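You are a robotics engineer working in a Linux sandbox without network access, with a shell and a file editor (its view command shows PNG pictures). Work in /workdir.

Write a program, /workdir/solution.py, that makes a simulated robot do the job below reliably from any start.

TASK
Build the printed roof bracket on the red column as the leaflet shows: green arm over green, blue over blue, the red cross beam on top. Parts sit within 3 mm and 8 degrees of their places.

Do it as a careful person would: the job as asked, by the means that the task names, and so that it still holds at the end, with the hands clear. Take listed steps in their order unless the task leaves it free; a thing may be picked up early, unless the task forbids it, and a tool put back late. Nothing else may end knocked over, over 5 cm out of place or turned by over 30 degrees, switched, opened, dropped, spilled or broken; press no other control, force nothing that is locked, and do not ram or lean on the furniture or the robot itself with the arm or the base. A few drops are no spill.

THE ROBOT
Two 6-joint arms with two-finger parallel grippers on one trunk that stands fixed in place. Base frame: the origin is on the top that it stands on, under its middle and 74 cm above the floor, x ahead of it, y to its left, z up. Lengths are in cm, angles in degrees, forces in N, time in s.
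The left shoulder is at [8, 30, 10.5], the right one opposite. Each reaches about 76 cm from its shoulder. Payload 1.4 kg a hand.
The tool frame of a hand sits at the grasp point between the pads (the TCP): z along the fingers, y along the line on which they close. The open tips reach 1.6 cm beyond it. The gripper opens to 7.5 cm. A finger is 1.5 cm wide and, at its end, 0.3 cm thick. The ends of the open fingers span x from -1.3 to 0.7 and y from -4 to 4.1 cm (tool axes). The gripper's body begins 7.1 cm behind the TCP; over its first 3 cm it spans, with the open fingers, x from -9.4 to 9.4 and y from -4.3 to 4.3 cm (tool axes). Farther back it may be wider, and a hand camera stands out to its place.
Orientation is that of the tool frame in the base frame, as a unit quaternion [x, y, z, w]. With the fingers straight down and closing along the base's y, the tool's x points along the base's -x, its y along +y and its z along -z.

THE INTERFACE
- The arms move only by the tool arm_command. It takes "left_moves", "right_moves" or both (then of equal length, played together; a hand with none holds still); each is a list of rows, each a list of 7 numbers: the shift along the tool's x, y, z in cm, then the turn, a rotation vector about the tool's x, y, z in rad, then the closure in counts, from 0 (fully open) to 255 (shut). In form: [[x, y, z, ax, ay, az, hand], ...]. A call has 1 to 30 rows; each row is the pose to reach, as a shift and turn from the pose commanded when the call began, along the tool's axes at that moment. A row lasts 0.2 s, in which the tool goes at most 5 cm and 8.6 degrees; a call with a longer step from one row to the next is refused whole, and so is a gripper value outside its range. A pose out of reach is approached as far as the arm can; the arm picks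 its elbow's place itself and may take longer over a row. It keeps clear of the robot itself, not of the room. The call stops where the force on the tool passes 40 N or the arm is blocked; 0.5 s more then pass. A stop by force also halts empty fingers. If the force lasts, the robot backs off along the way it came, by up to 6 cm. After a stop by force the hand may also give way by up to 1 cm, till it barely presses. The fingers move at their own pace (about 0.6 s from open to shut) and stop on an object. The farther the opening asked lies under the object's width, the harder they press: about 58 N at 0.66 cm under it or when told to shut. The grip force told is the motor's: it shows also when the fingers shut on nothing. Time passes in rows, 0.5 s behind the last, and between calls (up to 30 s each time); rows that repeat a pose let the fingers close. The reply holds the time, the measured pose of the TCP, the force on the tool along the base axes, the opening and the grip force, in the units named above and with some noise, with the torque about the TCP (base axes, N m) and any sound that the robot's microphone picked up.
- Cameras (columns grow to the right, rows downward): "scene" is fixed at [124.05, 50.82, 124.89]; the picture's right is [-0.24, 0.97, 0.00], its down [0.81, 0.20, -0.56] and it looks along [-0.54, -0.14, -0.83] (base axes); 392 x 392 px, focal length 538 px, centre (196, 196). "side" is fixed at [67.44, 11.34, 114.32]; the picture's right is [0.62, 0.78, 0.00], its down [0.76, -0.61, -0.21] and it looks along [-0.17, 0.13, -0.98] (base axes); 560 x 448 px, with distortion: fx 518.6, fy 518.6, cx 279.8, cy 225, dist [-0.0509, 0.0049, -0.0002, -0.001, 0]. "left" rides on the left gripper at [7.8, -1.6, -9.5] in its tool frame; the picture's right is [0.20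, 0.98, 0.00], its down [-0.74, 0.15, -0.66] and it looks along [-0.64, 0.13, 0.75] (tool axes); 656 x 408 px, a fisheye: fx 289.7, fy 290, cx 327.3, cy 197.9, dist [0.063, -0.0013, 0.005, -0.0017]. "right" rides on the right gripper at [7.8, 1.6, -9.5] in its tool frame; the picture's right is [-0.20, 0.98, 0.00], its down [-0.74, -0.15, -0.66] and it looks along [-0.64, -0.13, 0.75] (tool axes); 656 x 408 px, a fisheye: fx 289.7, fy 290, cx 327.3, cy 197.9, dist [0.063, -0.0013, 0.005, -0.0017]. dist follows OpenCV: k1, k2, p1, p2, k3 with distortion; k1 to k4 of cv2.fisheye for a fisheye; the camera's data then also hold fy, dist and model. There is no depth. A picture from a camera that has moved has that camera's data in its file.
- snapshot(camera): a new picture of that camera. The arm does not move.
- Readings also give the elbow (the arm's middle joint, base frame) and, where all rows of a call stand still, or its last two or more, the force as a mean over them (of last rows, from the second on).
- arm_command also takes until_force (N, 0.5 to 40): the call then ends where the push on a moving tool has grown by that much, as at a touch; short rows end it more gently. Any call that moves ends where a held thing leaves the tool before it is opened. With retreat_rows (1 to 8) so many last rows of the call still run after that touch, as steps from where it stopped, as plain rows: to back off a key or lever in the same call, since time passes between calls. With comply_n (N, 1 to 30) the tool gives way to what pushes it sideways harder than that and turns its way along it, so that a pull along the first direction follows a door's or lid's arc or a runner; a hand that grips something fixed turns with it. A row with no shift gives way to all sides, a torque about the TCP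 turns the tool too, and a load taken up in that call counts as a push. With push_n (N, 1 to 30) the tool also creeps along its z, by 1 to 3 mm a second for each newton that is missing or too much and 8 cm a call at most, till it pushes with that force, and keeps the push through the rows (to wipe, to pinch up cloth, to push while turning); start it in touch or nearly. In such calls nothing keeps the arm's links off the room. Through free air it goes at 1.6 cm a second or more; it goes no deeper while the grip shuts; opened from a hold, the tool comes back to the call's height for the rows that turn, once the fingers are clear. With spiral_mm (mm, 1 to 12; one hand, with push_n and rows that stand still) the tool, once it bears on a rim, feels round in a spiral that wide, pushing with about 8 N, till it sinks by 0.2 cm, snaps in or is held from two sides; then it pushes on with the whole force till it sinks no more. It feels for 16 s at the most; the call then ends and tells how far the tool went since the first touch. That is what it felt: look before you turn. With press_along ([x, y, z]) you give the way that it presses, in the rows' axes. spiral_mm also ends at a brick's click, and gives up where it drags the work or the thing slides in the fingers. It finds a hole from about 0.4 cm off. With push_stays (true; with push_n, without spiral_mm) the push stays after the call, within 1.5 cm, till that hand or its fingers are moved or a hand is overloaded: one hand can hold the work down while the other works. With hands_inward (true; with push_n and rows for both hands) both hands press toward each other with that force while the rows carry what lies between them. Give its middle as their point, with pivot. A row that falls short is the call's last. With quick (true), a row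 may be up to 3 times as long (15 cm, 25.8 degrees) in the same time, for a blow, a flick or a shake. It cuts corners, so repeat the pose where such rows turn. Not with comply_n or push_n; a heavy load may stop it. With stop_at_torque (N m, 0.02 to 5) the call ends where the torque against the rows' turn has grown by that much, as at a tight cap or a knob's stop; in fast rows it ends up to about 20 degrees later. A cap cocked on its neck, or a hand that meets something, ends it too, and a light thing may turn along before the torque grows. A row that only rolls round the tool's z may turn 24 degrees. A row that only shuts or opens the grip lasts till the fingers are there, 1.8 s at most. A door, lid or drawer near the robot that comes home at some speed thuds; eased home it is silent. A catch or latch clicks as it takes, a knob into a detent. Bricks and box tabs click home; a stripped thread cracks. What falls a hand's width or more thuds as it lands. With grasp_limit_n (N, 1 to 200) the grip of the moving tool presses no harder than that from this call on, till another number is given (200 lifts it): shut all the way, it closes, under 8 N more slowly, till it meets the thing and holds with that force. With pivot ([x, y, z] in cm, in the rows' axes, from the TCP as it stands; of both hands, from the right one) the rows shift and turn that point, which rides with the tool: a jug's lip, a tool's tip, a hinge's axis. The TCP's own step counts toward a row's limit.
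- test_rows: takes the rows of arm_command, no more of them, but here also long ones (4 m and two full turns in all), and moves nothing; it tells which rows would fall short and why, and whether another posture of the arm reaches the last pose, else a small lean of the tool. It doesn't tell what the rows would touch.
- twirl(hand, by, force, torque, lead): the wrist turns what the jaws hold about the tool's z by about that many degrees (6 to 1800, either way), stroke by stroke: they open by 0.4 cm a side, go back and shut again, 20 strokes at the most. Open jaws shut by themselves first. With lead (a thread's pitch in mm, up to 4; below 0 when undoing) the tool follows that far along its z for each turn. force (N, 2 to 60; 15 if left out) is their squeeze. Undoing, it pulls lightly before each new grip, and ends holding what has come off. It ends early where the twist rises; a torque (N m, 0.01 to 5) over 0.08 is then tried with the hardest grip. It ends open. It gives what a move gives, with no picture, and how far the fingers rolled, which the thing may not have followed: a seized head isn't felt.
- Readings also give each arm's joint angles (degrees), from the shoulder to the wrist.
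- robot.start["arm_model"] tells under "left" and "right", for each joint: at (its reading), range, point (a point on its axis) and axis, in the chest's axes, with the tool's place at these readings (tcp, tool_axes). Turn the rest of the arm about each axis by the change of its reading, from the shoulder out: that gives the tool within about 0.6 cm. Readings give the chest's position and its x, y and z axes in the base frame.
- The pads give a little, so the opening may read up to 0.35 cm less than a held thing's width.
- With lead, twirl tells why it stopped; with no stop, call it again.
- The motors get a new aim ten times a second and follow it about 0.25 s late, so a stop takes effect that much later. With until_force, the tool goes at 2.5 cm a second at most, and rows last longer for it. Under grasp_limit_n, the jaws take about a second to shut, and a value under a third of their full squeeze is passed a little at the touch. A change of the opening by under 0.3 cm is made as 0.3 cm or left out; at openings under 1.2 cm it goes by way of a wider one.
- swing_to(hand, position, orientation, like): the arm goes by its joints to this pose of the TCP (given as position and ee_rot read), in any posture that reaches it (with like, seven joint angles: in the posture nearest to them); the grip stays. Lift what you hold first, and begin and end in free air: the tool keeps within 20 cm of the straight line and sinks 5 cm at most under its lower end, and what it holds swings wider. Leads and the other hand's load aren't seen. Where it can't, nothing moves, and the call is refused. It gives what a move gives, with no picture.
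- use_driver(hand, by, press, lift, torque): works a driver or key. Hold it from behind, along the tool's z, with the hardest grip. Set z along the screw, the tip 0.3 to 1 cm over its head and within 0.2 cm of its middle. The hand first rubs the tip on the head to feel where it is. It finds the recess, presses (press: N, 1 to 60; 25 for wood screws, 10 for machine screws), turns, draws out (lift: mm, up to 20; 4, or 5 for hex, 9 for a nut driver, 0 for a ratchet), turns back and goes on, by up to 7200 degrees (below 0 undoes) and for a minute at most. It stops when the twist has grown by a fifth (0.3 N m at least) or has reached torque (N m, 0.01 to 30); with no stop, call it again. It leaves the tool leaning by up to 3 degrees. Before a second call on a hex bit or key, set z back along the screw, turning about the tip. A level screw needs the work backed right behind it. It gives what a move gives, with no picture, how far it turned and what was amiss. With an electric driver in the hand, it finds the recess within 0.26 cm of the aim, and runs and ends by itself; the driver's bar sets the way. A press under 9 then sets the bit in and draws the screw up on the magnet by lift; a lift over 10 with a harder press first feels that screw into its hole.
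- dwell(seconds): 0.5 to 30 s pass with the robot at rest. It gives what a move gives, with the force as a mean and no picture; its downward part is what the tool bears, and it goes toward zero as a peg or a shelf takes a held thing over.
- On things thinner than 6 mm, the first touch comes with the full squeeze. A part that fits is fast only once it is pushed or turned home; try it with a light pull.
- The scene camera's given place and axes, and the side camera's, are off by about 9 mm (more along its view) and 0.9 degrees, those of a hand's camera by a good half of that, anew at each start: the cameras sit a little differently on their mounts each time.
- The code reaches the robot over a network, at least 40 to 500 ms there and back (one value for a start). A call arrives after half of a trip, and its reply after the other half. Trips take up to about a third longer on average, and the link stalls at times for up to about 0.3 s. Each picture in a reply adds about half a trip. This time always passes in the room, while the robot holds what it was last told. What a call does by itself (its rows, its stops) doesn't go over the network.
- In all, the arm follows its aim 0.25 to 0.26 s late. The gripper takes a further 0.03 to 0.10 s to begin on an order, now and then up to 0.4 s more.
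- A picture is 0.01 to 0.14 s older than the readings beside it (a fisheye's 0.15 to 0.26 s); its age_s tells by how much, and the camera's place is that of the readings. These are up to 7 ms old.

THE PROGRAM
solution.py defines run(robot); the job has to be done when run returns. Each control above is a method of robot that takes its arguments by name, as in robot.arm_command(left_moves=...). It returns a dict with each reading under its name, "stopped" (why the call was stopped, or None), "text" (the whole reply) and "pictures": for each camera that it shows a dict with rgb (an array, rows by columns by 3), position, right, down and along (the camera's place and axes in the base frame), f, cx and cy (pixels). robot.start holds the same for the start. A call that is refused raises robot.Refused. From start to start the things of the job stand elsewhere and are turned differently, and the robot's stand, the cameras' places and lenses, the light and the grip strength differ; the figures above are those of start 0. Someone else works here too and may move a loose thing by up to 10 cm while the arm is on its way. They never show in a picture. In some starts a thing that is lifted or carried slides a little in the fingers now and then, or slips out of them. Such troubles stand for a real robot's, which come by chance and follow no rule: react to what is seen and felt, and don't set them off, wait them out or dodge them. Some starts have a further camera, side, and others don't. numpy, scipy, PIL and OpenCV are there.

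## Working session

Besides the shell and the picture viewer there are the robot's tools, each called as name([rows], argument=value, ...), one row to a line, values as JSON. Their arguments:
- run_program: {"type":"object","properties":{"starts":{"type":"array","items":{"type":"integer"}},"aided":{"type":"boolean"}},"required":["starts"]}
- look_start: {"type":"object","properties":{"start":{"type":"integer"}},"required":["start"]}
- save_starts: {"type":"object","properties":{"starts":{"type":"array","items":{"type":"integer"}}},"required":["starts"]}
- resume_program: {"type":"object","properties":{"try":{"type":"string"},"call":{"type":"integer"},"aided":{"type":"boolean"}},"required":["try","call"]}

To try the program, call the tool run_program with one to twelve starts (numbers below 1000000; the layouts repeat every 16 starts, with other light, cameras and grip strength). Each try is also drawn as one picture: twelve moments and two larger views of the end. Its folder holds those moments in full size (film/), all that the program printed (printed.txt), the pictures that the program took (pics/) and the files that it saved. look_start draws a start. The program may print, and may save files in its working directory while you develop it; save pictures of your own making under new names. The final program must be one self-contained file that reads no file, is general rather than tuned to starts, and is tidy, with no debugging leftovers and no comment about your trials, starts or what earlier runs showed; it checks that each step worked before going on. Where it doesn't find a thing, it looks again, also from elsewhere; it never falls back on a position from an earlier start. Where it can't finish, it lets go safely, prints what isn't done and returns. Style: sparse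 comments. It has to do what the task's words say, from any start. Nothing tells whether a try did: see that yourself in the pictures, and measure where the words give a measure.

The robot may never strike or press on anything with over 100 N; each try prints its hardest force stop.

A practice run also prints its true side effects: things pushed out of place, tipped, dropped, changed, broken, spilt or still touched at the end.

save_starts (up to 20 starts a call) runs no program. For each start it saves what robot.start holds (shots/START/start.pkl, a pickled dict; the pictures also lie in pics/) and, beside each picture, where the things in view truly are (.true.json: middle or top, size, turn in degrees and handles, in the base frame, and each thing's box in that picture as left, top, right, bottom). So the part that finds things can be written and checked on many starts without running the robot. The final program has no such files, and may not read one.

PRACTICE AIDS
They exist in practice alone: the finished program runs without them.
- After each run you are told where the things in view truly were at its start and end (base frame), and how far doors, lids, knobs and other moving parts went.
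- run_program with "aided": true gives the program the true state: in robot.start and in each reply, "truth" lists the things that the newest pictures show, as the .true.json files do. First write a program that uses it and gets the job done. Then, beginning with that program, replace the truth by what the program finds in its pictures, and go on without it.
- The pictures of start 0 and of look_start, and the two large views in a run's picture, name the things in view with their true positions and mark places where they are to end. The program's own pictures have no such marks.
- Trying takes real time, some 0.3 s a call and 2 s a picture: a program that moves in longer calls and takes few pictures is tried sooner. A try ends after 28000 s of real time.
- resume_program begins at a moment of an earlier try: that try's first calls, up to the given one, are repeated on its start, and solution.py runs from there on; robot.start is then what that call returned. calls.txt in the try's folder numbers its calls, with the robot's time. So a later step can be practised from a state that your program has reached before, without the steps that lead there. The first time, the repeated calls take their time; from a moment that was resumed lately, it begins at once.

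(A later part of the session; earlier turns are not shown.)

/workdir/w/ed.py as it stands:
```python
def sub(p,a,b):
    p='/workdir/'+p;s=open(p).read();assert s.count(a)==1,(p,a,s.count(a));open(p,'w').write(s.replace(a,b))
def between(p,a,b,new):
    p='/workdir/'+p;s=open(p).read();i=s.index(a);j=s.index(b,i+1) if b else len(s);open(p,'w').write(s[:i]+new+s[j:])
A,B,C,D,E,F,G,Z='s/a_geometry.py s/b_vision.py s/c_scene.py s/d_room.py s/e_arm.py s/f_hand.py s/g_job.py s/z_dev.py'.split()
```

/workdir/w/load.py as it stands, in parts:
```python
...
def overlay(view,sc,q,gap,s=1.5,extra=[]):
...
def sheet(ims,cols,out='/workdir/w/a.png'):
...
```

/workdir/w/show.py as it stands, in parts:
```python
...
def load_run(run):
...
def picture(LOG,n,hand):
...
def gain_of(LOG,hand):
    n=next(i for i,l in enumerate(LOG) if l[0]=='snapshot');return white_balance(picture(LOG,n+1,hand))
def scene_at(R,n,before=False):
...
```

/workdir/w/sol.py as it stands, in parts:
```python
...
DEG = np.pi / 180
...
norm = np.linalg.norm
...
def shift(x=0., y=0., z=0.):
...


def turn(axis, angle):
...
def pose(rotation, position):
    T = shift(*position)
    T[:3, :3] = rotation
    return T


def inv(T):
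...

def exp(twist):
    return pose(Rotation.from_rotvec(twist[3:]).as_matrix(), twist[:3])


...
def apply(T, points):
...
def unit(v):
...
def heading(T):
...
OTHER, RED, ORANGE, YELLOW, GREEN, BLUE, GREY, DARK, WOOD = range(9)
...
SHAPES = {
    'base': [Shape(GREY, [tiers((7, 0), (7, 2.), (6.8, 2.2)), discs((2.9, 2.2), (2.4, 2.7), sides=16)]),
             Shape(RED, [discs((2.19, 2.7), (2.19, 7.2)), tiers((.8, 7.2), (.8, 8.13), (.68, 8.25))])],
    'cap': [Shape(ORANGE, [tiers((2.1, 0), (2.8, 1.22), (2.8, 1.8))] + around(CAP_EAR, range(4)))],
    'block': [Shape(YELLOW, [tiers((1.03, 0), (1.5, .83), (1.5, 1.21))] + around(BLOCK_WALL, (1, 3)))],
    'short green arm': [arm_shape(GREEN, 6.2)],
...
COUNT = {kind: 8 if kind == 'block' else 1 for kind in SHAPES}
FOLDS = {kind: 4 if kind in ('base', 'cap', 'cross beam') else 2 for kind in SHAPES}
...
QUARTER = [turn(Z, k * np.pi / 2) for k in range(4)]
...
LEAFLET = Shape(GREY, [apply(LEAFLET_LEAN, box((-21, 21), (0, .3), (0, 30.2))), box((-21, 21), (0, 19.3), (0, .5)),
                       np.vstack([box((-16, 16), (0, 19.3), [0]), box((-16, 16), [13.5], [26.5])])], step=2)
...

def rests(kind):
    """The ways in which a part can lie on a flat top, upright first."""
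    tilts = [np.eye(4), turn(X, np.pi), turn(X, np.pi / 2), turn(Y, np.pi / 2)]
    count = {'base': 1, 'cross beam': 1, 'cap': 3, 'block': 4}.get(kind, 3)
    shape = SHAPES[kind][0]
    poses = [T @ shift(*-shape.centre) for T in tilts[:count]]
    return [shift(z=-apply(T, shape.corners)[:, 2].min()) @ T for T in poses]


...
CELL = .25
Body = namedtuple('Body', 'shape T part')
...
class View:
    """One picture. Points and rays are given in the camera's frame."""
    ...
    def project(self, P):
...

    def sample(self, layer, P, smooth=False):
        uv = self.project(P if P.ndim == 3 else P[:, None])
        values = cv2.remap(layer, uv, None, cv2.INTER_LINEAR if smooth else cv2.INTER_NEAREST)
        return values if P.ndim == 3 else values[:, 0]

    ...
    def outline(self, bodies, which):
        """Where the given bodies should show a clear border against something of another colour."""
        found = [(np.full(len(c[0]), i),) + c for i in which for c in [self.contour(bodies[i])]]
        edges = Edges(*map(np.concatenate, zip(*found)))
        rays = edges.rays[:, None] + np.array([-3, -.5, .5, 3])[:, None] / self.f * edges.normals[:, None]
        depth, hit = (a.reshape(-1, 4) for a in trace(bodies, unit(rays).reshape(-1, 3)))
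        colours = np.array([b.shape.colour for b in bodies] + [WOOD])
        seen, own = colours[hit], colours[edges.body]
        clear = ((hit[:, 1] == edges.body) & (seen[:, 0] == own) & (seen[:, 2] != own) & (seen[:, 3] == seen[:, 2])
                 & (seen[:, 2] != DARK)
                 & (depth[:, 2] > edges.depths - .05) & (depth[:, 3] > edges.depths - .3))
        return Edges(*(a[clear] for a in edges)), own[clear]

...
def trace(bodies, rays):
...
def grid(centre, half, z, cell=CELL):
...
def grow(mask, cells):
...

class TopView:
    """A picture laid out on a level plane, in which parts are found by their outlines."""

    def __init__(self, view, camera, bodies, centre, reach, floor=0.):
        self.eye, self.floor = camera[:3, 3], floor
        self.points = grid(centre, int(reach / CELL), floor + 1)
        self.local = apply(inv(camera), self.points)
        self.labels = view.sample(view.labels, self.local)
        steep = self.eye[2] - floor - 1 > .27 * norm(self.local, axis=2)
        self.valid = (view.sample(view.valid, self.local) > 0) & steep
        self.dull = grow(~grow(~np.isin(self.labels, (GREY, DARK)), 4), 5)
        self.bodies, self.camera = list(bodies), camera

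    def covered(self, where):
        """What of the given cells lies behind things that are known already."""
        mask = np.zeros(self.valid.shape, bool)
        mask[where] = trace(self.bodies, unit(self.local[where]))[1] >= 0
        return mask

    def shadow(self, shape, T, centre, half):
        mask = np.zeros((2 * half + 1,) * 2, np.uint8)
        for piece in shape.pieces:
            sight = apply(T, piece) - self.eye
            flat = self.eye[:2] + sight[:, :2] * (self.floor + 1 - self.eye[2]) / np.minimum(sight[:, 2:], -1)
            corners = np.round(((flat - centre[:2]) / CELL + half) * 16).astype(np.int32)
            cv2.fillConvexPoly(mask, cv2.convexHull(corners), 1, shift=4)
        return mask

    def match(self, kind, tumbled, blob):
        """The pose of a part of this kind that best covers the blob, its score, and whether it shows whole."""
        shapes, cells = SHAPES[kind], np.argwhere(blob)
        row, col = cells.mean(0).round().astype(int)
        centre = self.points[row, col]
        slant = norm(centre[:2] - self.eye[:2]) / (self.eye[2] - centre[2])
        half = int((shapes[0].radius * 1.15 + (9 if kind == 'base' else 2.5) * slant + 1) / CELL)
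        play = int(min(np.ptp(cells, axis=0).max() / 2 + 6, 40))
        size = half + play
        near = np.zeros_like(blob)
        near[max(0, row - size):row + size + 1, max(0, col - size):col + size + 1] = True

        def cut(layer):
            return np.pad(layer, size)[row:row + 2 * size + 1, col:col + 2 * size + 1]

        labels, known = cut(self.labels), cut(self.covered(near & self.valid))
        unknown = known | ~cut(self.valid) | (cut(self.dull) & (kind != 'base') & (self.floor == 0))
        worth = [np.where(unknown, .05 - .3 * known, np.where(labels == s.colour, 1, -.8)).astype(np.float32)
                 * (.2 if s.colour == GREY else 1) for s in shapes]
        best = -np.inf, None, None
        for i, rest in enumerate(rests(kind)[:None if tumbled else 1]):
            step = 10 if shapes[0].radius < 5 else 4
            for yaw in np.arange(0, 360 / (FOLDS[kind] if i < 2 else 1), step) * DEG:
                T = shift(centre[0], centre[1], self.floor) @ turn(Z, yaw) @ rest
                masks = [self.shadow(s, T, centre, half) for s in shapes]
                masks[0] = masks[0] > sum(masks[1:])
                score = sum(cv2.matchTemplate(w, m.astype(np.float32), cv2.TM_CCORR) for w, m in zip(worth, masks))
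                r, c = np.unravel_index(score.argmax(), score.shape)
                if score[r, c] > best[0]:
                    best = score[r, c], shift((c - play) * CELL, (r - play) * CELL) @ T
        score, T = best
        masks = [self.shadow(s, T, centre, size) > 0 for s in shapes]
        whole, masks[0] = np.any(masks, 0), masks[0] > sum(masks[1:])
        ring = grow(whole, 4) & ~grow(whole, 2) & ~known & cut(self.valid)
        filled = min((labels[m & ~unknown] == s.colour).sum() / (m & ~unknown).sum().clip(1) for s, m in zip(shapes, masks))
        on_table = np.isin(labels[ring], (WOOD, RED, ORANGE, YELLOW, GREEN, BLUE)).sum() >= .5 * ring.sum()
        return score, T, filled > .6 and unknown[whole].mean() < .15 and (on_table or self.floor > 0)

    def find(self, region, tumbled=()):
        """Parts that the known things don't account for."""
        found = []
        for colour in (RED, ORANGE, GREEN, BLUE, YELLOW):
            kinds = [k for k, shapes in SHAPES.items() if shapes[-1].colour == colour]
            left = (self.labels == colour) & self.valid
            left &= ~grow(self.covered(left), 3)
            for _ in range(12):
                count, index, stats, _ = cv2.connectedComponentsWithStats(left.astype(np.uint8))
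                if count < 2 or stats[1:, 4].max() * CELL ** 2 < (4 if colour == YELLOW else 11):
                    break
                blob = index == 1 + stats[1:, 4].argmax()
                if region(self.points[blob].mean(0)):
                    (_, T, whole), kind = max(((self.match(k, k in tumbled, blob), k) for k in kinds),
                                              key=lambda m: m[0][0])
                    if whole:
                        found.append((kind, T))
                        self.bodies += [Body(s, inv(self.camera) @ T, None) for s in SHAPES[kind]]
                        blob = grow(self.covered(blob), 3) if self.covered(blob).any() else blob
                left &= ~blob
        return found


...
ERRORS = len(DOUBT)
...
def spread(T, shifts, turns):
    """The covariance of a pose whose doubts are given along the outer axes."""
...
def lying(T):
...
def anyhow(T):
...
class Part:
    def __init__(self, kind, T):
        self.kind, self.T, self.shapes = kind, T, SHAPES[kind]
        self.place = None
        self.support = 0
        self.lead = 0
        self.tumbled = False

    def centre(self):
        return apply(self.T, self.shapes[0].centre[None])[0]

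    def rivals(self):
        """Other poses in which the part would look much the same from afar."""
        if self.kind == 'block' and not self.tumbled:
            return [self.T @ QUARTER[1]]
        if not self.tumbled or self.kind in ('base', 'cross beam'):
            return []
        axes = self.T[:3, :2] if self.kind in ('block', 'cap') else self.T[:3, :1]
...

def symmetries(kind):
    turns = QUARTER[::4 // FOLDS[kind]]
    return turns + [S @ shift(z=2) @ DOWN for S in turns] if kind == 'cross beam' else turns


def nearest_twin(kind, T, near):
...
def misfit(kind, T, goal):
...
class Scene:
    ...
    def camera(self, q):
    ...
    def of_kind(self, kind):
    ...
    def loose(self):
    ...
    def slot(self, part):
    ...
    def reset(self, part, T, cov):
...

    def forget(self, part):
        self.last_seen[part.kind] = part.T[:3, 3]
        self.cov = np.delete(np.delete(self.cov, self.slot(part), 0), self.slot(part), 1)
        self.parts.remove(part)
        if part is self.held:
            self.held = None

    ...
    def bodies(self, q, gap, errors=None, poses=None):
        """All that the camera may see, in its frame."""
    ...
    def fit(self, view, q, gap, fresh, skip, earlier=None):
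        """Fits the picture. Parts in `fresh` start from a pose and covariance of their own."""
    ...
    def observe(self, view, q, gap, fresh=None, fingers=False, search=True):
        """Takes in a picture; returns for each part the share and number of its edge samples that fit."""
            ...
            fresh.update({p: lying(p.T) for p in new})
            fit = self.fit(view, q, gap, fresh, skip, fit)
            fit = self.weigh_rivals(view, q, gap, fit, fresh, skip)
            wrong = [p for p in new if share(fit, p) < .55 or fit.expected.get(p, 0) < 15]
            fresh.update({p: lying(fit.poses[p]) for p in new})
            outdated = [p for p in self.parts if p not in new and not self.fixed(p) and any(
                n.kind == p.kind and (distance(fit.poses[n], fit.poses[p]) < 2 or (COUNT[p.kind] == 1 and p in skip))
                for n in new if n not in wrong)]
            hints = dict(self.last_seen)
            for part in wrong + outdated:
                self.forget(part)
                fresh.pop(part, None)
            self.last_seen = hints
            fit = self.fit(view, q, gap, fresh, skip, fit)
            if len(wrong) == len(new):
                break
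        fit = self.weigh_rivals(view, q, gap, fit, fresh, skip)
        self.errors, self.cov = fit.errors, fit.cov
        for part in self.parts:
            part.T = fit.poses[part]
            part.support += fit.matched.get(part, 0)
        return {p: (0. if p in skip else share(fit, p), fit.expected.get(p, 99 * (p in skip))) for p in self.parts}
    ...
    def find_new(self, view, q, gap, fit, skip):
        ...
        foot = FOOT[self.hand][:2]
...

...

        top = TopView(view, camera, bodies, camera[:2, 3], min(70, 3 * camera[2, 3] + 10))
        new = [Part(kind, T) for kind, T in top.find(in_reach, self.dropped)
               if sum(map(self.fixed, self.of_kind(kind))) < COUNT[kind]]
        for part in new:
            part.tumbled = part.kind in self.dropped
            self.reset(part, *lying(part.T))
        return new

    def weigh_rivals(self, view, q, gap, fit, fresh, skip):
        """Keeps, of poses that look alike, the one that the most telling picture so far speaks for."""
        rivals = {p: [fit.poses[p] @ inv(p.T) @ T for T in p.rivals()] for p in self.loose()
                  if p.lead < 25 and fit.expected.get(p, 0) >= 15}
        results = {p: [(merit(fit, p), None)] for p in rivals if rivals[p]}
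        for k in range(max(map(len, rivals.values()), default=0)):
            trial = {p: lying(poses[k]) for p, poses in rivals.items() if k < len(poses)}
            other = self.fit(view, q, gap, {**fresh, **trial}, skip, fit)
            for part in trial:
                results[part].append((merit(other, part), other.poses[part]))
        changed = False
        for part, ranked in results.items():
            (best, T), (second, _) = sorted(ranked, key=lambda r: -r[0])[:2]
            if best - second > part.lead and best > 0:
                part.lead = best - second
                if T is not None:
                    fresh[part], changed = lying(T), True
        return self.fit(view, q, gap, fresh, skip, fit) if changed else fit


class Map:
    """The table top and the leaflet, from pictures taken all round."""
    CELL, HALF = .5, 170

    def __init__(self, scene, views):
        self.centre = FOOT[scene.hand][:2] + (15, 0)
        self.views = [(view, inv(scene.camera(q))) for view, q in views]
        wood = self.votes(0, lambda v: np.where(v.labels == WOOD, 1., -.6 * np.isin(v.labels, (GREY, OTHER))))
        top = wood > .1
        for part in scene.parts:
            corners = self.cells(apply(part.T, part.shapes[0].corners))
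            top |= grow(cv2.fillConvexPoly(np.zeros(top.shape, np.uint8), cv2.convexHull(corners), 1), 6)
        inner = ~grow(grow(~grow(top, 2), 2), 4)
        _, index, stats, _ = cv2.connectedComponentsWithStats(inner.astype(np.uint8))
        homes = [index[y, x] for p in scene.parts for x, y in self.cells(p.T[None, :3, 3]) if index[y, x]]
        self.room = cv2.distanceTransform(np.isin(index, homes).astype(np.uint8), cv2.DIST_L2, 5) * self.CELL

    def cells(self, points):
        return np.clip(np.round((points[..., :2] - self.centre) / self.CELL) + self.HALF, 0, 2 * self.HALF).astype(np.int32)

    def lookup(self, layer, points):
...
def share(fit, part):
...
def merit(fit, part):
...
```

```bash
cd /workdir/runs && ls 013_start0 | head; ls 013_start0/film | head -3; which gcc cc g++ clang; grep -n "PRESS\|def drag" 013_start0/*.py 2>/dev/null | head; for s in 013_start{0,2,4,6}; do echo == $s; grep -A14 " DRAG " $s/dev.txt | grep "DRAG\|glide\|home" | cut -c1-110 | head -22; done | head -70
```

```text
calls.txt
dev.txt
film
film.png
log.pkl
pics
printed.txt
solution.py
00_0s.png
01_34s.png
02_77s.png
1142:PRESS = 1.4
1145:def drags(room, part):
1163:    slack = scene.joints_for(shift(z=np.array([[-PRESS], [0], [2.5]])) @ tools)[1].min(0) / DEG
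1418:    def drag(self, part, contact, pull):
1431:        self.glide(shift(z=-PRESS) @ contact, .4)
1432:        self.glide(shift(*pull[:2], -PRESS) @ contact, .5)
== 013_start0
  75  149.6 DRAG block [70.49 32.86 -0.02] r 64.6 [-9.99 -0.44  0.  ] [  3.  65.  37.  36.   5. 100.]
  81  168.3     glide [-1.1 1.7 -2.1 0.0 0.3 0.3]
  82  170.1     glide [0.4 0.3 -3.5 0.1 0.5 -0.0]
  87  175.7     home 0.84 [-0.1 0.8 0.6 -0.2 0.1 0.2]
  88  178.2     glide [2.6 0.6 5.1 -0.1 -0.7 0.2]
  89  183.6     glide [8.7 0.1 8.8 -0.2 -2.2 0.3]
  90  186.2     glide [0.1 -0.7 -5.9 -0.3 0.4 0.3]
  92  187.5 DRAGGED [60.9  32.53 -0.01] [ 0. -0.  1.] (0.8409090909090909, 44) 16
 118  243.5 DRAG block [73.67 37.27 -0.01] r 68.1 [-9.94 -1.07  0.  ] [  5.  68.  35.  27.  -9. -96.]
 125  265.7 DRAG block [72.86 36.9   0.  ] r 67.2 [-9.95 -1.03  0.  ] [   6.   68.   35.   29.  -19. -106.]
 131  284.3     glide [-0.9 3.0 -7.2 -0.1 0.9 0.3]
 132  286.1     glide [0.4 -2.6 1.2 0.2 -0.4 -0.3]
 140  304.1     glide [-0.2 0.1 -4.2 0.2 0.3 0.1]
 141  305.2     home 0.19 [0.1 -0.0 -1.2 -0.0 0.1 0.2]
== 013_start2
  76  146.2 DRAG block [73.57 39.13 -0.01] r 68.2 [-9.91 -1.34  0.  ] [12. 70. 36. 24. -5. 84.]
  81  159.2     glide [0.3 0.8 -0.7 0.1 0.4 -0.1]
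  82  160.9     glide [-1.4 -0.7 -4.3 -0.3 0.1 -0.1]
  86  164.9     home 0.96 [0.5 -0.8 0.0 0.1 0.0 -0.0]
  87  167.2     glide [3.7 -0.4 11.2 0.3 -1.6 0.1]
  88  172.4     glide [10.0 -2.7 14.5 0.2 -3.2 0.0]
  89  174.9     glide [-0.9 -3.9 -7.8 -0.5 0.5 -0.1]
  91  176.2 DRAGGED [64.55 38.54 -0.01] [ 0. -0.  1.] (0.7692307692307693, 52) 25
 115  220.3 DRAG block [74.69 56.44 -0.01] r 73.6 [-9.14  4.06  0.  ] [ 20.  75.  34.   8. -11. -99.]
 120  234.0     glide [-0.2 1.3 6.6 0.1 -0.3 -0.2]
 121  235.5     glide [-0.4 -0.2 -5.0 -0.2 0.1 0.3]
 124  238.2     home 0.98 [-0.0 -1.0 -3.0 0.1 0.3 -0.2]
 125  240.4     glide [3.9 0.7 13.3 0.8 -1.6 -0.1]
 126  245.5     glide [8.5 -2.6 13.8 0.9 -2.3 -0.7]
 127  248.0     glide [0.2 -4.5 -8.4 -0.4 0.5 -0.4]
 131  255.5 DRAG block [66.69 58.4  -0.01] r 67.0 [-2.95 -0.52  0.  ] [30. 69. 34. 30. -4. 83.]
 136  272.4     glide [1.7 -1.5 3.4 0.1 -0.2 -0.1]
 137  273.9     glide [-1.1 -0.3 -6.4 -0.3 0.4 0.0]
 139  275.4     home 0.87 [-0.5 -0.7 0.2 0.0 0.1 -0.1]
 140  277.5     glide [2.1 1.8 9.3 0.7 -1.0 0.0]
 141  279.8     glide [4.1 1.7 7.3 0.7 -1.4 0.1]
 142  282.5     glide [0.1 -0.6 -6.0 -0.3 0.5 -0.1]
== 013_start4
 131  281.7 DRAG block [74.36 42.6  -0.02] r 69.5 [-9.83 -1.81  0.  ] [  5.  72.  35.  16.   2. -91.]
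 137  299.7     glide [0.1 -0.7 -0.6 -0.1 0.1 -0.0]
 138  301.4     glide [-0.9 -1.4 -6.0 0.1 0.8 -0.1]
 142  305.7     home 0.88 [-0.0 0.9 2.1 0.1 0.1 -0.2]
 143  308.0     glide [2.6 2.0 6.4 0.2 -0.9 -0.1]
 144  313.4     glide [8.4 2.9 11.1 0.3 -2.3 -0.4]
 145  316.1     glide [1.1 2.5 -5.4 -0.0 0.3 -0.4]
 147  317.6 DRAGGED [64.96 41.66 -0.01] [ 0. -0.  1.] (0.6101694915254238, 59) 28
 151  330.9 DRAG block [64.97 41.7  -0.01] r 60.1 [-8.07 -3.98  0.  ] [  2.  62.  41.  40.  17. -67.]
 156  345.9     glide [-0.2 -1.6 -2.8 -0.1 0.3 -0.0]
 157  347.5     glide [-0.1 -0.9 -2.7 0.1 0.3 -0.1]
 161  351.9     home 0.54 [-0.4 0.4 3.4 -0.0 -0.3 0.1]
 162  354.1     glide [4.6 0.6 11.4 0.2 -1.8 0.1]
 163  359.2     glide [9.1 3.7 13.0 0.4 -3.1 0.2]
 164  361.9     glide [-2.9 2.1 -2.2 0.1 0.2 -0.0]
 167  367.1 DRAG block [56.57 39.09 -0.01] r 51.4 [-2.46  1.71  0.  ] [  2.  34.  92.  14.   9. -78.]
 172  378.5     glide [0.6 -0.0 2.4 -0.2 -0.4 0.1]
 173  380.1     glide [0.5 -0.7 0.7 0.1 -0.0 -0.1]
 174  380.1     home 0.39 [-0.2 0.3 2.9 0.2 -0.1 0.1]
 175  383.1     glide [2.9 0.5 5.0 0.5 -1.0 0.1]
 176  385.8     glide [5.7 -0.7 3.2 0.5 -1.2 0.1]
 177  388.5     glide [-1.6 -0.7 -8.4 0.3 0.9 0.1]
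== 013_start6
 130  231.0 DRAG block [70.79 34.59 -0.03] r 65.0 [-9.98 -0.71  0.  ] [  0.  58.  56.  18.   2. -91.]
 135  243.7     glide [-0.0 1.3 4.2 -0.2 -0.5 0.4]
 136  245.1     glide [-0.4 0.6 -0.4 0.1 -0.0 -0.2]
 137  245.1     home 0.47 [-0.4 0.2 0.9 0.1 -0.0 -0.2]
 138  247.6     glide [4.6 -0.4 10.0 0.3 -1.7 -0.3]
 139  252.8     glide [12.2 1.0 13.5 0.5 -3.3 -0.4]
 140  255.3     glide [-0.5 0.3 -9.2 0.2 0.8 -0.3]which: no gcc in (/usr/local/sbin:/usr/local/bin:/usr/sbin:/usr/bin:/sbin:/bin)
which: no cc in (/usr/local/sbin:/usr/local/bin:/usr/sbin:/usr/bin:/sbin:/bin)
which: no g++ in (/usr/local/sbin:/usr/local/bin:/usr/sbin:/usr/bin:/sbin:/bin)
which: no clang in (/usr/local/sbin:/usr/local/bin:/usr/sbin:/usr/bin:/sbin:/bin)
```

```bash
cd /workdir/w && cat > sl.py <<'E'
from show import *
import sys
for run in sys.argv[1:]:
    st,LOG,ST,leaf,h=load_run(run)
    for n,l in enumerate(LOG):
        if isinstance(l[2],dict) and l[2].get('stopped'):
            k=max(i for i in range(n) if LOG[i][1].get('grasp_limit_n')) if any(LOG[i][1].get('grasp_limit_n') for i in range(n)) else 0
            r=l[2];print(run,n,r['stopped'][:40],'calls since grip',n-k,'t %.1f'%(r['time_s']-LOG[k][2]['time_s']),r[h+'_position'],'from',LOG[k][2][h+'_position'],'gap',LOG[k][2][h+'_finger_gap'],r[h+'_finger_gap'],[ (a,b) for a,b in r.items() if 'sound' in a or 'heard' in a])
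E
python sl.py 014_start{0,1,2,3,4,5,6,7,8,9} 013_start{0,2,4,6} 012_start{11,6} 2>&1 | cut -c1-220 | head -30; cat fake.py | head -90
```

```text
014_start1 85 stopped in row 21 (left hand): the held  calls since grip 2 t 9.1 [31.35, -8.19, 8.47] from [58.69, 10.95, 2.28] gap 2.94 0.0 []
014_start1 180 stopped in row 1 (left hand): the held t calls since grip 2 t 5.0 [20.98, -4.82, 8.59] from [20.84, -4.79, 2.19] gap 5.54 0.0 []
014_start1 445 stopped in row 7 (left hand): the held t calls since grip 2 t 6.1 [42.43, 20.76, 17.01] from [37.49, 13.59, 2.07] gap 1.72 0.0 []
014_start1 492 stopped in row 8 (left hand): the held t calls since grip 1 t 2.5 [35.92, 14.42, 6.6] from [35.98, 14.42, 1.96] gap 1.72 0.0 []
014_start3 251 stopped in row 6 (right hand): the held  calls since grip 2 t 5.1 [28.17, -2.92, 12.27] from [28.06, 6.94, 2.13] gap 1.71 0.0 []
# kinematic stand-in (no pictures): checks planning and job logic on the true layouts
from p1 import *
class Fake:
    class Refused(Exception): pass
    def __init__(s,st): s.start=st;s.n=0;s.rows=0
def make(s):
    sc,room,base=true_scene(s);st=pickle.load(open(f'/workdir/shots/{s}/start.pkl','rb'))
    b=Builder.__new__(Builder);b.scene,b.room,b.handled,b.seen=sc,room,Counter(),{};b.gain=None;b.jams=Counter();b.view=View(st['pictures'][sc.hand],np.ones(3,np.float32));b.setbacks=Counter();b.lane=None;b.regrip=b.doubtful=False;b.tipped=lambda:0
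    class A(Arm):
        def play(a,aims,**k):
            a.robot.n+=1;a.robot.rows+=len(aims)
            T=links(a.hand,np.vstack([a.aim,aims]))[3];d=log(inv(T[:-1])@T[1:])
            assert norm(d[:,:3],axis=1).max()<4.9 and norm(d[:,3:],axis=1).max()<8.5*DEG,d
            a.aim=a.q=np.array(aims[-1]);a.gap=7.5*(1-a.closure/255) if a.closure<255 else a.width
        def get_in_step(a): a.in_step=True
    b.arm=A(Fake(st),sc.hand);b.arm.width=0;b.arm.q=b.arm.aim=b.arm.wanted=tower(0,0)
    m=Map.__new__(Map);m.centre=FOOT[sc.hand][:2]+(15,0);P=grid(m.centre,m.HALF,0,m.CELL)
    sg=1 if sc.hand=='left' else -1;n=np.array([1,-sg,0])/2**.5
    edge=max(apply(p.T,p.shapes[0].corners).dot(n).max() for p in sc.parts)+3
    m.room=np.clip(edge-2-P@n,0,None);sc.table=m
    b.survey=lambda:None
    def look(**k): b.seen={p:(1,99) for p in sc.parts}
    b.look=look;pick=b.pick
    def pk(p,g,*a): b.arm.width=WIDTH[p.kind]-.1;b.trace.append(sol_short(p.kind)+('~' if a and a[0]>.81 else '*' if a else ''));pick(p,g,*a)
    drag=b.drag
    def dg(p,c,pull): b.arm.width=0;b.trace.append('d%s%.0f-%.0f'%(sol_short(p.kind),norm(p.T[:2,3]-FOOT[sc.hand][:2]),norm(pull)));drag(p,c,pull)
    b.drag=dg
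    b.pick=pk;b.trace=[]
    return b
def sol_short(k): return ''.join(w[0] for w in k.split()[:2]).upper()
if __name__=='__main__':
  for s in map(int,sys.argv[1:]):
    t=time.time();b=make(s)
    try: b.build()
    except (Stuck,Setback) as e: print('STUCK',e)
    print(s,' '.join(b.trace),'calls',b.arm.robot.n,'rows',b.arm.robot.rows,'t%.0f'%(time.time()-t),flush=True)
```

```bash
cd /workdir
cp -r s s_014 && cd w && cat > e_a.py <<'E'
from ed import *
between(A,'def rests(kind):',None,'''def tilts(kind, angles):
    """Poses of a part on the table, tilted by each of the angles (in degrees) in each way that differs."""
    shape = SHAPES[kind][0]
    poses = [turn(axis, angle * DEG) @ shift(*-shape.centre) for angle in angles for axis in (X, Y)
             if (axis == X or (kind == 'block' and angle % 180)) and (kind != 'cross beam' or angle < 20)]
    return [shift(z=-apply(T, shape.corners)[:, 2].min()) @ T for T in poses]


def levelled(T):
    return shift(*T[:2, 3]) @ turn(Z, heading(T))
''')
sub(A,'''def exp(twist):
    return pose(Rotation.from_rotvec(twist[3:]).as_matrix(), twist[:3])
''','''def exp(twist):
    return pose(Rotation.from_rotvec(twist[..., 3:]).as_matrix(), twist[..., :3].T)
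''')
sub(A,'''    T[:3, :3] = rotation
''','''    T[..., :3, :3] = rotation
''')
# vision
sub(B,'''    def sample(self, layer, P, smooth=False):''','''    def rays(self):
        """The line of sight of each pixel."""
        lens, angles = self.lens, np.linspace(0, 1.5, 300)
        rows, columns = np.indices(self.labels.shape)
        offsets = np.stack([columns - lens['cx'], (rows - lens['cy']) * self.f / lens.get('fy', self.f)], -1)
        radii = self.project(np.c_[np.sin(angles), 0 * angles, np.cos(angles)])[:, 0] - lens['cx']
        angle = np.interp(norm(offsets, axis=2, keepdims=True), radii, angles)
        return np.concatenate([np.sin(angle) * unit(offsets), np.cos(angle)], 2)

    def sample(self, layer, P, smooth=False):''')
sub(B,'''                 & (seen[:, 2] != DARK)
''','')
between(B,'class TopView:',None,'''class TopView:
    """A picture laid out on a level plane, in which upright parts are found by their outlines."""

    def __init__(self, view, camera, bodies, centre, reach):
        self.eye = camera[:3, 3]
        self.points = grid(centre, int(reach / CELL), 1.)
        self.local = apply(inv(camera), self.points)
        self.labels = view.sample(view.labels, self.local)
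        steep = self.eye[2] - 1 > .27 * norm(self.local, axis=2)
        self.valid = (view.sample(view.valid, self.local) > 0) & steep
        self.dull = grow(~grow(~np.isin(self.labels, (GREY, DARK)), 4), 5)
        self.bodies, self.camera = list(bodies), camera

    def covered(self, where):
        """What of the given cells lies behind things that are known already."""
        mask = np.zeros(self.valid.shape, bool)
        mask[where] = trace(self.bodies, unit(self.local[where]))[1] >= 0
        return mask

    def shadow(self, shape, T, centre, half):
        mask = np.zeros((2 * half + 1,) * 2, np.uint8)
        for piece in shape.pieces:
            sight = apply(T, piece) - self.eye
            flat = self.eye[:2] + sight[:, :2] * (1 - self.eye[2]) / np.minimum(sight[:, 2:], -1)
            corners = np.round(((flat - centre[:2]) / CELL + half) * 16).astype(np.int32)
            cv2.fillConvexPoly(mask, cv2.convexHull(corners), 1, shift=4)
        return mask

    def match(self, kind, blob):
        """The pose of a part of this kind that best covers the blob, its score, and whether it shows whole."""
        shapes, cells = SHAPES[kind], np.argwhere(blob)
        row, col = cells.mean(0).round().astype(int)
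        centre = self.points[row, col]
        slant = norm(centre[:2] - self.eye[:2]) / (self.eye[2] - centre[2])
        half = int((shapes[0].radius * 1.15 + (9 if kind == 'base' else 2.5) * slant + 1) / CELL)
        play = int(min(np.ptp(cells, axis=0).max() / 2 + 6, 40))
        size = half + play
        near = np.zeros_like(blob)
        near[max(0, row - size):row + size + 1, max(0, col - size):col + size + 1] = True

        def cut(layer):
            return np.pad(layer, size)[row:row + 2 * size + 1, col:col + 2 * size + 1]

        labels, known = cut(self.labels), cut(self.covered(near & self.valid))
        unknown = known | ~cut(self.valid) | (cut(self.dull) & (kind != 'base'))
        worth = [np.where(unknown, .05 - .3 * known, np.where(labels == s.colour, 1, -.8)).astype(np.float32)
                 * (.2 if s.colour == GREY else 1) for s in shapes]
        best = -np.inf, None
        for yaw in np.arange(0, 360 / FOLDS[kind], 10 if shapes[0].radius < 5 else 4) * DEG:
            T = shift(*centre[:2]) @ turn(Z, yaw)
            masks = [self.shadow(s, T, centre, half) for s in shapes]
            masks[0] = masks[0] > sum(masks[1:])
            score = sum(cv2.matchTemplate(w, m.astype(np.float32), cv2.TM_CCORR) for w, m in zip(worth, masks))
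            r, c = np.unravel_index(score.argmax(), score.shape)
            if score[r, c] > best[0]:
                best = score[r, c], shift((c - play) * CELL, (r - play) * CELL) @ T
        score, T = best
        masks = [self.shadow(s, T, centre, size) > 0 for s in shapes]
        whole, masks[0] = np.any(masks, 0), masks[0] > sum(masks[1:])
        ring = grow(whole, 4) & ~grow(whole, 2) & ~known & cut(self.valid)
        filled = min((labels[m & ~unknown] == s.colour).sum() / (m & ~unknown).sum().clip(1) for s, m in zip(shapes, masks))
        on_table = np.isin(labels[ring], (WOOD, RED, ORANGE, YELLOW, GREEN, BLUE)).sum() >= .5 * ring.sum()
        return score, T, filled > .6 and unknown[whole].mean() < .15 and on_table

    def find(self, region):
        """Parts that the known things don't account for."""
        found = []
        for colour in (RED, ORANGE, GREEN, BLUE, YELLOW):
            kinds = [k for k, shapes in SHAPES.items() if shapes[-1].colour == colour]
            left = (self.labels == colour) & self.valid
            left &= ~grow(self.covered(left), 3)
            for _ in range(12):
                count, index, stats, _ = cv2.connectedComponentsWithStats(left.astype(np.uint8))
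                if count < 2 or stats[1:, 4].max() * CELL ** 2 < (4 if colour == YELLOW else 11):
                    break
                blob = index == 1 + stats[1:, 4].argmax()
                if region(self.points[blob].mean(0)):
                    (_, T, whole), kind = max(((self.match(k, blob), k) for k in kinds), key=lambda m: m[0][0])
                    if whole:
                        found.append((kind, T))
                        self.bodies += [Body(s, inv(self.camera) @ T, None) for s in SHAPES[kind]]
                        blob = grow(self.covered(blob), 3) if self.covered(blob).any() else blob
                left &= ~blob
        return found


Blob = namedtuple('Blob', 'point ray area extent')
COMPASS = turn(Z, np.arange(16) * np.pi / 8)[:, :2, 0].T.astype(np.float32)


class Silhouette:
    """The patches of one colour in a picture that the known things don't account for."""

    def __init__(self, view, camera, bodies, colour):
        self.view, self.camera, self.eye = view, camera, camera[:3, 3]
        rays, coloured = view.rays(), view.labels == colour
        depth, hit = (a.reshape(coloured.shape) for a in trace(bodies, rays.reshape(-1, 3)))
        known = np.array([b.shape.colour == colour or b.shape is LEAFLET for b in bodies] + [False])[hit]
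        self.depth = (np.minimum(depth, 999) * view.valid).astype(np.float32)
        self.outside = cv2.distanceTransform((~coloured).astype(np.uint8), cv2.DIST_L2, 5)
        rays = rays @ camera[:3, :3].T
        depth = np.minimum(depth, self.eye[2] / np.maximum(-rays[..., 2], 1e-3)) - 1
        strange = grow(~grow(~coloured | grow(known, 4), 2), 2) & (view.valid > 0) & (depth < 75)
        count, index = cv2.connectedComponents(strange.astype(np.uint8))
        self.blobs = []
        for mask in (index == i for i in range(1, count)):
            ray, far = unit(rays[mask].mean(0)), np.median(depth[mask])
            area = mask.sum() * (far / view.f) ** 2
            if area > 1.5:
                self.blobs.append(Blob(self.eye + far * ray, ray, area, (np.argwhere(mask)[:, ::-1] @ COMPASS).max(0)))

    def near(self, point, radius):
        """The blob that lies nearest to the point, and any others within the radius."""
        misses = [norm(np.cross(blob.ray, point - self.eye)) for blob in self.blobs]
        return [self.blobs[i] for i in np.argsort(misses) if misses[i] < max(radius, min(min(misses) + .01, 7))]

    def mismatch(self, points, blobs):
        """How far (cm) each set of points lies outside the colour, and falls short of covering the blobs."""
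        view, P = self.view, apply(inv(self.camera), points).astype(np.float32)
        depth, pixels = norm(P, axis=2), view.project(P)
        hidden = cv2.remap(self.depth, pixels, None, cv2.INTER_NEAREST) < depth - .3
        outside = cv2.remap(self.outside, pixels, None, cv2.INTER_LINEAR) * ~hidden * depth / view.f
        short = (np.max([b.extent for b in blobs], 0) - (pixels @ COMPASS).max(1)) * depth[:, :1] / view.f
        return 3 * np.minimum(outside, 2).mean(1) + np.clip(short, 0, 2).mean(1)


def likely_poses(kind, silhouettes, point, random):
    """The poses near the point, of whatever tilt, that best explain the silhouettes."""
    shape = SHAPES[kind][0]
    for _ in range(3):
        seen = [(s, blobs) for s in silhouettes for blobs in [s.near(point, shape.radius - 2)] if blobs]
        across = [(np.eye(3) - np.outer(ray, ray), s.eye) for s, blobs in seen
                  for ray in [unit(sum(b.ray * b.area for b in blobs))]] + [(.02 * np.eye(3), point)]
        point = np.linalg.solve(sum(A for A, _ in across), sum(A @ eye for A, eye in across))
    if len(seen) < 2:
        return []
    points = np.vstack([shape.corners, shape.points[::len(shape.points) // 50]]) - shape.centre
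    rests = np.array([pose(T[:3, :3], np.zeros(3)) for T in tilts(kind, (0, 55, 90, 135, 180))])
    poses = (shift(*point) @ turn(Z, np.arange(0, 360, 24) * DEG)[:, None] @ rests).reshape(-1, 4, 4)
    half = shape.high - shape.centre
    scale = np.r_[1, 1, 1, 1 / np.hypot(half[[1, 2, 0]], half[[2, 0, 1]])]
    for step in np.geomspace(.15 * shape.radius, .04, 45):
        twists = random.normal(size=(10, len(poses), 6)) * (random.random((10, len(poses), 6)) < .5) * scale * step
        twists[0] = 0
        trials = poses @ exp(twists.reshape(-1, 6)).reshape(10, -1, 4, 4)
        P = apply(trials.reshape(-1, 4, 4), points)
        costs = (sum(s.mismatch(P, blobs) for s, blobs in seen) + np.maximum(0, -P[..., 2].min(1))).reshape(10, -1)
        order = np.argsort(costs.min(0))[:max(24, int(.95 * len(poses)))]
        poses = trials[costs.argmin(0)[order], order]
    return list(poses @ shift(*-shape.centre))
''')
# scene
between(C,"        self.tumbled = False\n","def symmetries(kind):",'''
    def centre(self):
        return apply(self.T, self.shapes[0].centre[None])[0]

    def upright(self):
        return self.T[2, 2] > .99


''')
sub(C,'''        new = [Part(kind, T) for kind, T in top.find(in_reach, self.dropped)
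               if sum(map(self.fixed, self.of_kind(kind))) < COUNT[kind]]
        for part in new:
            part.tumbled = part.kind in self.dropped
''','''        new = [Part(kind, T) for kind, T in top.find(in_reach)
               if kind not in self.dropped and sum(map(self.fixed, self.of_kind(kind))) < COUNT[kind]]
        for part in new:
''')
between(C,"    def weigh_rivals(","class Map:",'''    def weigh_rivals(self, view, q, gap, fit, fresh, skip):
        """A block looks much the same after a quarter turn; the most telling picture so far decides."""
        trial = {p: lying(fit.poses[p] @ QUARTER[1]) for p in self.loose()
                 if p.kind == 'block' and p.lead < 25 and fit.expected.get(p, 0) >= 15}
        other = self.fit(view, q, gap, {**fresh, **trial}, skip, fit) if trial else fit
        turned = {}
        for part in trial:
            now, then = merit(fit, part), merit(other, part)
            if abs(then - now) > part.lead and max(now, then) > 0:
                part.lead = abs(then - now)
                if then > now:
                    turned[part] = lying(other.poses[part])
        fresh.update(turned)
        return self.fit(view, q, gap, fresh, skip, fit) if turned else fit

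    def adopt(self, kind, poses, looks):
        """Takes in a part at that one of the poses whose outline suits the pictures best, if any does."""
        part, distinct, results = Part(kind, np.eye(4)), [], []
        for T in poses:
            if all(misfit(kind, T, other)[1] > 15 * DEG for other in distinct):
                distinct.append(T)
        others = set(self.parts) | {'finger'}
        self.reset(part, *anyhow(part.T))
        for T in distinct[:8]:
            own, fits = spread(T, (.15, .15, .15), (5, 5, 5)), []
            for look in looks * 2:
                fits.append(self.fit(*look, {part: (T, own + spread(T, (.07, .07, .07), (1, 1, 1)))}, others))
                T, own = fits[-1].poses[part], fits[-1].cov[self.slot(part), self.slot(part)]
            fits = fits[len(looks):]
            results.append((sum(merit(f, part) for f in fits), np.mean([share(f, part) for f in fits]), T))
        _, fitting, T = max(results, key=lambda result: result[0], default=(0, 0, None))
        if fitting < .55:
            self.forget(part, hint=False)
            return False
        part.T = T = nearest_twin(kind, T, np.eye(4))
        self.reset(part, *(lying(levelled(T)) if part.upright() and T[2, 3] < .3 else anyhow(T)))
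        for look in looks:
            self.observe(*look, search=False)
        return True


''')
sub(C,'''    def forget(self, part):
        self.last_seen[part.kind] = part.T[:3, 3]
''','''    def forget(self, part, hint=True):
        if hint:
            self.last_seen[part.kind] = part.T[:3, 3]
''')
sub(C,'''            hints = dict(self.last_seen)
            for part in wrong + outdated:
                self.forget(part)
                fresh.pop(part, None)
            self.last_seen = hints
''','''            for part in wrong + outdated:
                self.forget(part, hint=False)
                fresh.pop(part, None)
''')
E
python e_a.py && cat redo.py && grep -n "SEARCH\|SETBACK" ../runs/014_start{5,7,9,2,3}/dev.txt | cut -c9-110 | awk -F: '{c[$1]++; if (c[$1]<9) print}'
```

```text
# redo.py run:idx ... : observe again from the state before, print shares, draw
from show import *
ims=[];RR={}
for it in sys.argv[1:]:
    run,n=it.split(':');run=run.replace('/','_start');n=int(n)
    R=RR.get(run) or load_run(run);RR[run]=R;g=gain_of(R[1],R[4])
    sc,q,gap=scene_at(R,n,True);v=View(picture(R[1],n,R[4]),g);sc.cov[:ERRORS,:ERRORS]/=100
    post=scene_at(R,n)[0]
    if post.held and not sc.held: sc=post;sc.cov[:ERRORS,:ERRORS]/=100
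    seen=sc.observe(v,q,gap,search=False)
    print(it,' '.join('%s%s:%.2f/%d'%(p.kind[0],'H'*(p is sc.held),*x) for p,x in seen.items() if x[1]>=15 and p.kind=='block'))
    im=np.ascontiguousarray(overlay(v,sc,q,gap,2)[180:520,460:860]);cv2.putText(im,it,(4,16),0,.5,(255,255,0),1);ims.append(im)
sheet(ims,4)
014_start5/dev.txt:52:  55  112.1 SETBACK the block lies otherwise than thought
014_start5/dev.txt:164: 184  376.8 SETBACK the block does not show where it was
014_start5/dev.txt:165: 184  376.8 SEARCH ['block']
014_start5/dev.txt:175: 195  406.7 SETBACK the block does not show where it was
014_start5/dev.txt:176: 195  406.7 SEARCH ['block']
014_start5/dev.txt:204: 224  473.2 SETBACK the block does not show where it was
014_start5/dev.txt:205: 224  473.2 SEARCH ['block']
014_start5/dev.txt:227: 247  532.8 SETBACK the block does not show where it was
014_start7/dev.txt:207: 243  468.0 SETBACK the short blue arm cannot be put there as it is held
014_start7/dev.txt:230: 268  523.0 SETBACK the block does not show where it was
014_start7/dev.txt:234: 271  534.8 SETBACK the block does not show where it was
014_start7/dev.txt:235: 271  534.8 SEARCH ['block']
014_start7/dev.txt:241: 278  555.4 SETBACK the block does not show where it was
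014_start7/dev.txt:245: 281  566.8 SETBACK the block does not show where it was
014_start7/dev.txt:246: 281  566.8 SEARCH ['block']
014_start7/dev.txt:252: 288  588.4 SETBACK the block does not show where it was
014_start9/dev.txt:79:  88  166.7 SEARCH ['block']
014_start9/dev.txt:85:  95  186.9 SETBACK the block does not show where it was
014_start9/dev.txt:89:  98  196.0 SETBACK the block does not show where it was
014_start9/dev.txt:100: 110  228.3 SETBACK the block does not show where it was
014_start9/dev.txt:101: 110  228.3 SEARCH ['block']
014_start9/dev.txt:107: 117  252.9 SETBACK the block lies otherwise than thought
014_start9/dev.txt:114: 124  266.3 SETBACK the block does not show where it was
014_start9/dev.txt:115: 124  266.3 SEARCH ['block']
014_start2/dev.txt:109: 121  240.8 SEARCH ['block']
014_start2/dev.txt:177: 193  402.7 SETBACK the cap cannot be put there as it is held
014_start2/dev.txt:234: 262  539.0 SETBACK the block does not show where it was
014_start2/dev.txt:235: 262  539.0 SEARCH ['block']
014_start2/dev.txt:241: 269  559.7 SETBACK the block does not show where it was
014_start2/dev.txt:245: 273  574.1 SETBACK the block does not show where it was
014_start2/dev.txt:246: 273  574.1 SEARCH ['block']
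014_start2/dev.txt:252: 280  594.3 SETBACK the block does not show where it was
014_start3/dev.txt:57:  62  139.6 SETBACK the block does not show where it was
014_start3/dev.txt:58:  63  143.1 SEARCH ['block']
014_start3/dev.txt:102: 113  259.8 SETBACK right hand out of reach, approached as far as the arm can
014_start3/dev.txt:104: 115  265.4 SETBACK right hand out of reach, approached as far as the arm can
014_start3/dev.txt:144: 161  358.6 SETBACK the short green arm cannot be put there as it is held
014_start3/dev.txt:191: 207  450.6 SETBACK the short blue arm cannot be put there as it is held
014_start3/dev.txt:214: 231  498.5 SETBACK the short blue arm cannot be put there as it is held
014_start3/dev.txt:236: 252  542.8 SETBACK stopped in row 6 (right hand): the held thing left the tool
```

```bash
cd /workdir/w && cat > loc.py <<'E'
# loc.py run/start kind x y from to : general locate on logged pictures
from show import *
def test(run,kind,xy,a,b,RR={}):
    run=run.replace('/','_start');R=RR.get(run) or load_run(run);RR[run]=R;st,LOG,ST,leaf,h=R;g=gain_of(LOG,h)
    point=np.array([*xy,1.]);c=[]
    for S in ST:
        if a<=S[0]<=b and LOG[S[0]-1][0]=='snapshot':
            sc,q,gap=scene_at(R,S[0]);P=apply(inv(sc.camera(q)),point[None])[0]
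            if 13<norm(P)<45 and unit(P)[2]>.7: c.append((S[0],sc.camera(q)[:3,3],norm(P)))
    use=[min(c,key=lambda x:abs(x[2]-24))]
    while len(use)<min(4,len(c)): use.append(max(c,key=lambda x:min(norm(unit(x[1]-point)-unit(u[1]-point)) for u in use)-.004*x[2]))
    use.sort();sil=[];looks=[];t=time.time()
    for n,_,d in use:
        sc,q,gap=scene_at(R,n);sc.cov[:ERRORS,:ERRORS]/=400
        for p in sc.of_kind(kind):
            if norm(p.centre()[:2]-point[:2])<3.5: sc.forget(p)
        v=View(picture(LOG,n,h),g);sil.append(Silhouette(v,sc.camera(q),sc.bodies(q,gap),SHAPES[kind][0].colour));looks.append((v,q,gap))
    t1=time.time();poses=likely_poses(kind,sil,point,np.random.default_rng(0));t2=time.time()
    f=sc.fit;res=[]
    def fit(*a,**k):
        r=f(*a,**k);p=sc.parts[-1];res.append((merit(r,p),share(r,p),r.poses[p]));return r
    sc.fit=fit;sc.last_q=q
    ok=sc.adopt(kind,poses,looks);p=sc.parts[-1];m=len(looks)
    print(run,kind,[(u[0],int(u[2])) for u in use],'blobs',[len(s.blobs) for s in sil],'t %.1f %.1f %.1f'%(t1-t,t2-t1,time.time()-t2),ok,p.centre(),'z axis',p.T[:3,2],'x',p.T[:3,0])
    print('   ',' | '.join('%d %.2f t%.0f'%(sum(r[0] for r in res[i+m:i+2*m]),np.mean([r[1] for r in res[i+m:i+2*m]]),np.degrees(np.arccos(res[i+2*m-1][2][2,2]))) for i in range(0,min(len(res)-2*m+1,16*m),2*m)))
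    ims=[];sc.fit=f
    for v,q,gap in looks:
        sc.observe(v,q,gap,search=False)
        uv=v.project(apply(inv(sc.camera(q)),p.centre()[None] if ok else point[None]))[0];w=int(v.f*(SHAPES[kind][0].radius+1.5)/norm(sc.camera(q)[:3,3]-point));s=100/w
        im=overlay(v,sc,q,gap,s);ims.append(cv2.getRectSubPix(im,(200,200),(float(uv[0]*s),float(uv[1]*s))))
    return ims+[np.zeros_like(ims[0])]*(4-len(ims))
if __name__=='__main__':
    ims=[]
    for it in sys.argv[1:]:
        run,kind,x,y,a,b=it.split(',');ims+=test(run,kind,(float(x),float(y)),int(a),int(b))
    sheet(ims,8 if len(ims)>12 else 4)
E
python loc.py "014/5,block,76.2,39.7,186,400" "014/7,block,47.8,29,266,400" "014/9,block,63.3,28.4,89,108" "014/2,block,74,56,125,300" "014/3,short blue arm,29.7,-3.4,253,300" "014/7,block,54.4,27.9,160,255"
```

```text
014_start5 block [(296, 17), (300, 14), (350, 27), (352, 39)] blobs [1, 1, 1, 1] t 0.7 0.7 1.1 True [75.98 39.56  1.44] z axis [ 0.01 -0.85  0.52] x [ 1.    0.01 -0.  ]
    156 0.88 t58 | 47 0.66 t58
014_start7 block [(291, 26), (357, 18), (363, 30), (390, 18)] blobs [1, 1, 1, 1] t 1.0 0.6 3.0 True [48.24 28.69  1.38] z axis [-0.63  0.56  0.53] x [ 0.66  0.75 -0.01]
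    165 0.97 t58 | 81 0.71 t59 | 79 0.77 t58
014_start9 block [(91, 34), (95, 17), (98, 17), (102, 16)] blobs [1, 1, 1, 1] t 1.0 0.7 1.9 True [63.46 28.35  1.42] z axis [-0.82 -0.2   0.53] x [ 0.24 -0.97 -0.01]
    209 0.93 t57 | 76 0.66 t58 | 181 0.83 t58
014_start2 block [(128, 34), (138, 24), (269, 17), (287, 15)] blobs [0, 0, 1, 1] t 0.7 0.4 1.5 True [73.16 56.1   2.18] z axis [-0.74 -0.42  0.52] x [ 0.49 -0.87 -0.01]
    131 0.60 t58 | 63 0.48 t58 | -5 0.37 t151 | 160 0.65 t58
014_start3 short blue arm [(260, 21), (264, 25), (278, 23), (299, 17)] blobs [1, 1, 1, 1] t 1.0 0.7 2.3 True [30.63 -4.59  0.89] z axis [ 0.62 -0.78  0.01] x [ 0.78  0.62 -0.  ]
    346 0.95 t90 | 123 0.61 t171 | -31 0.51 t1 | 234 0.94 t90
014_start7 block [(202, 37), (214, 23), (225, 27), (243, 33)] blobs [0, 1, 1, 0] t 1.0 0.3 4.0 True [53.92 26.99  1.49] z axis [-0.39 -0.92 -0.01] x [ 0.92 -0.39 -0.01]
    47 0.67 t91 | 64 0.71 t91 | 49 0.65 t90 | -3 0.36 t87 | 1 0.37 t85 | -4 0.38 t77 | 4 0.45 t77 | -16 0.32 t90
```

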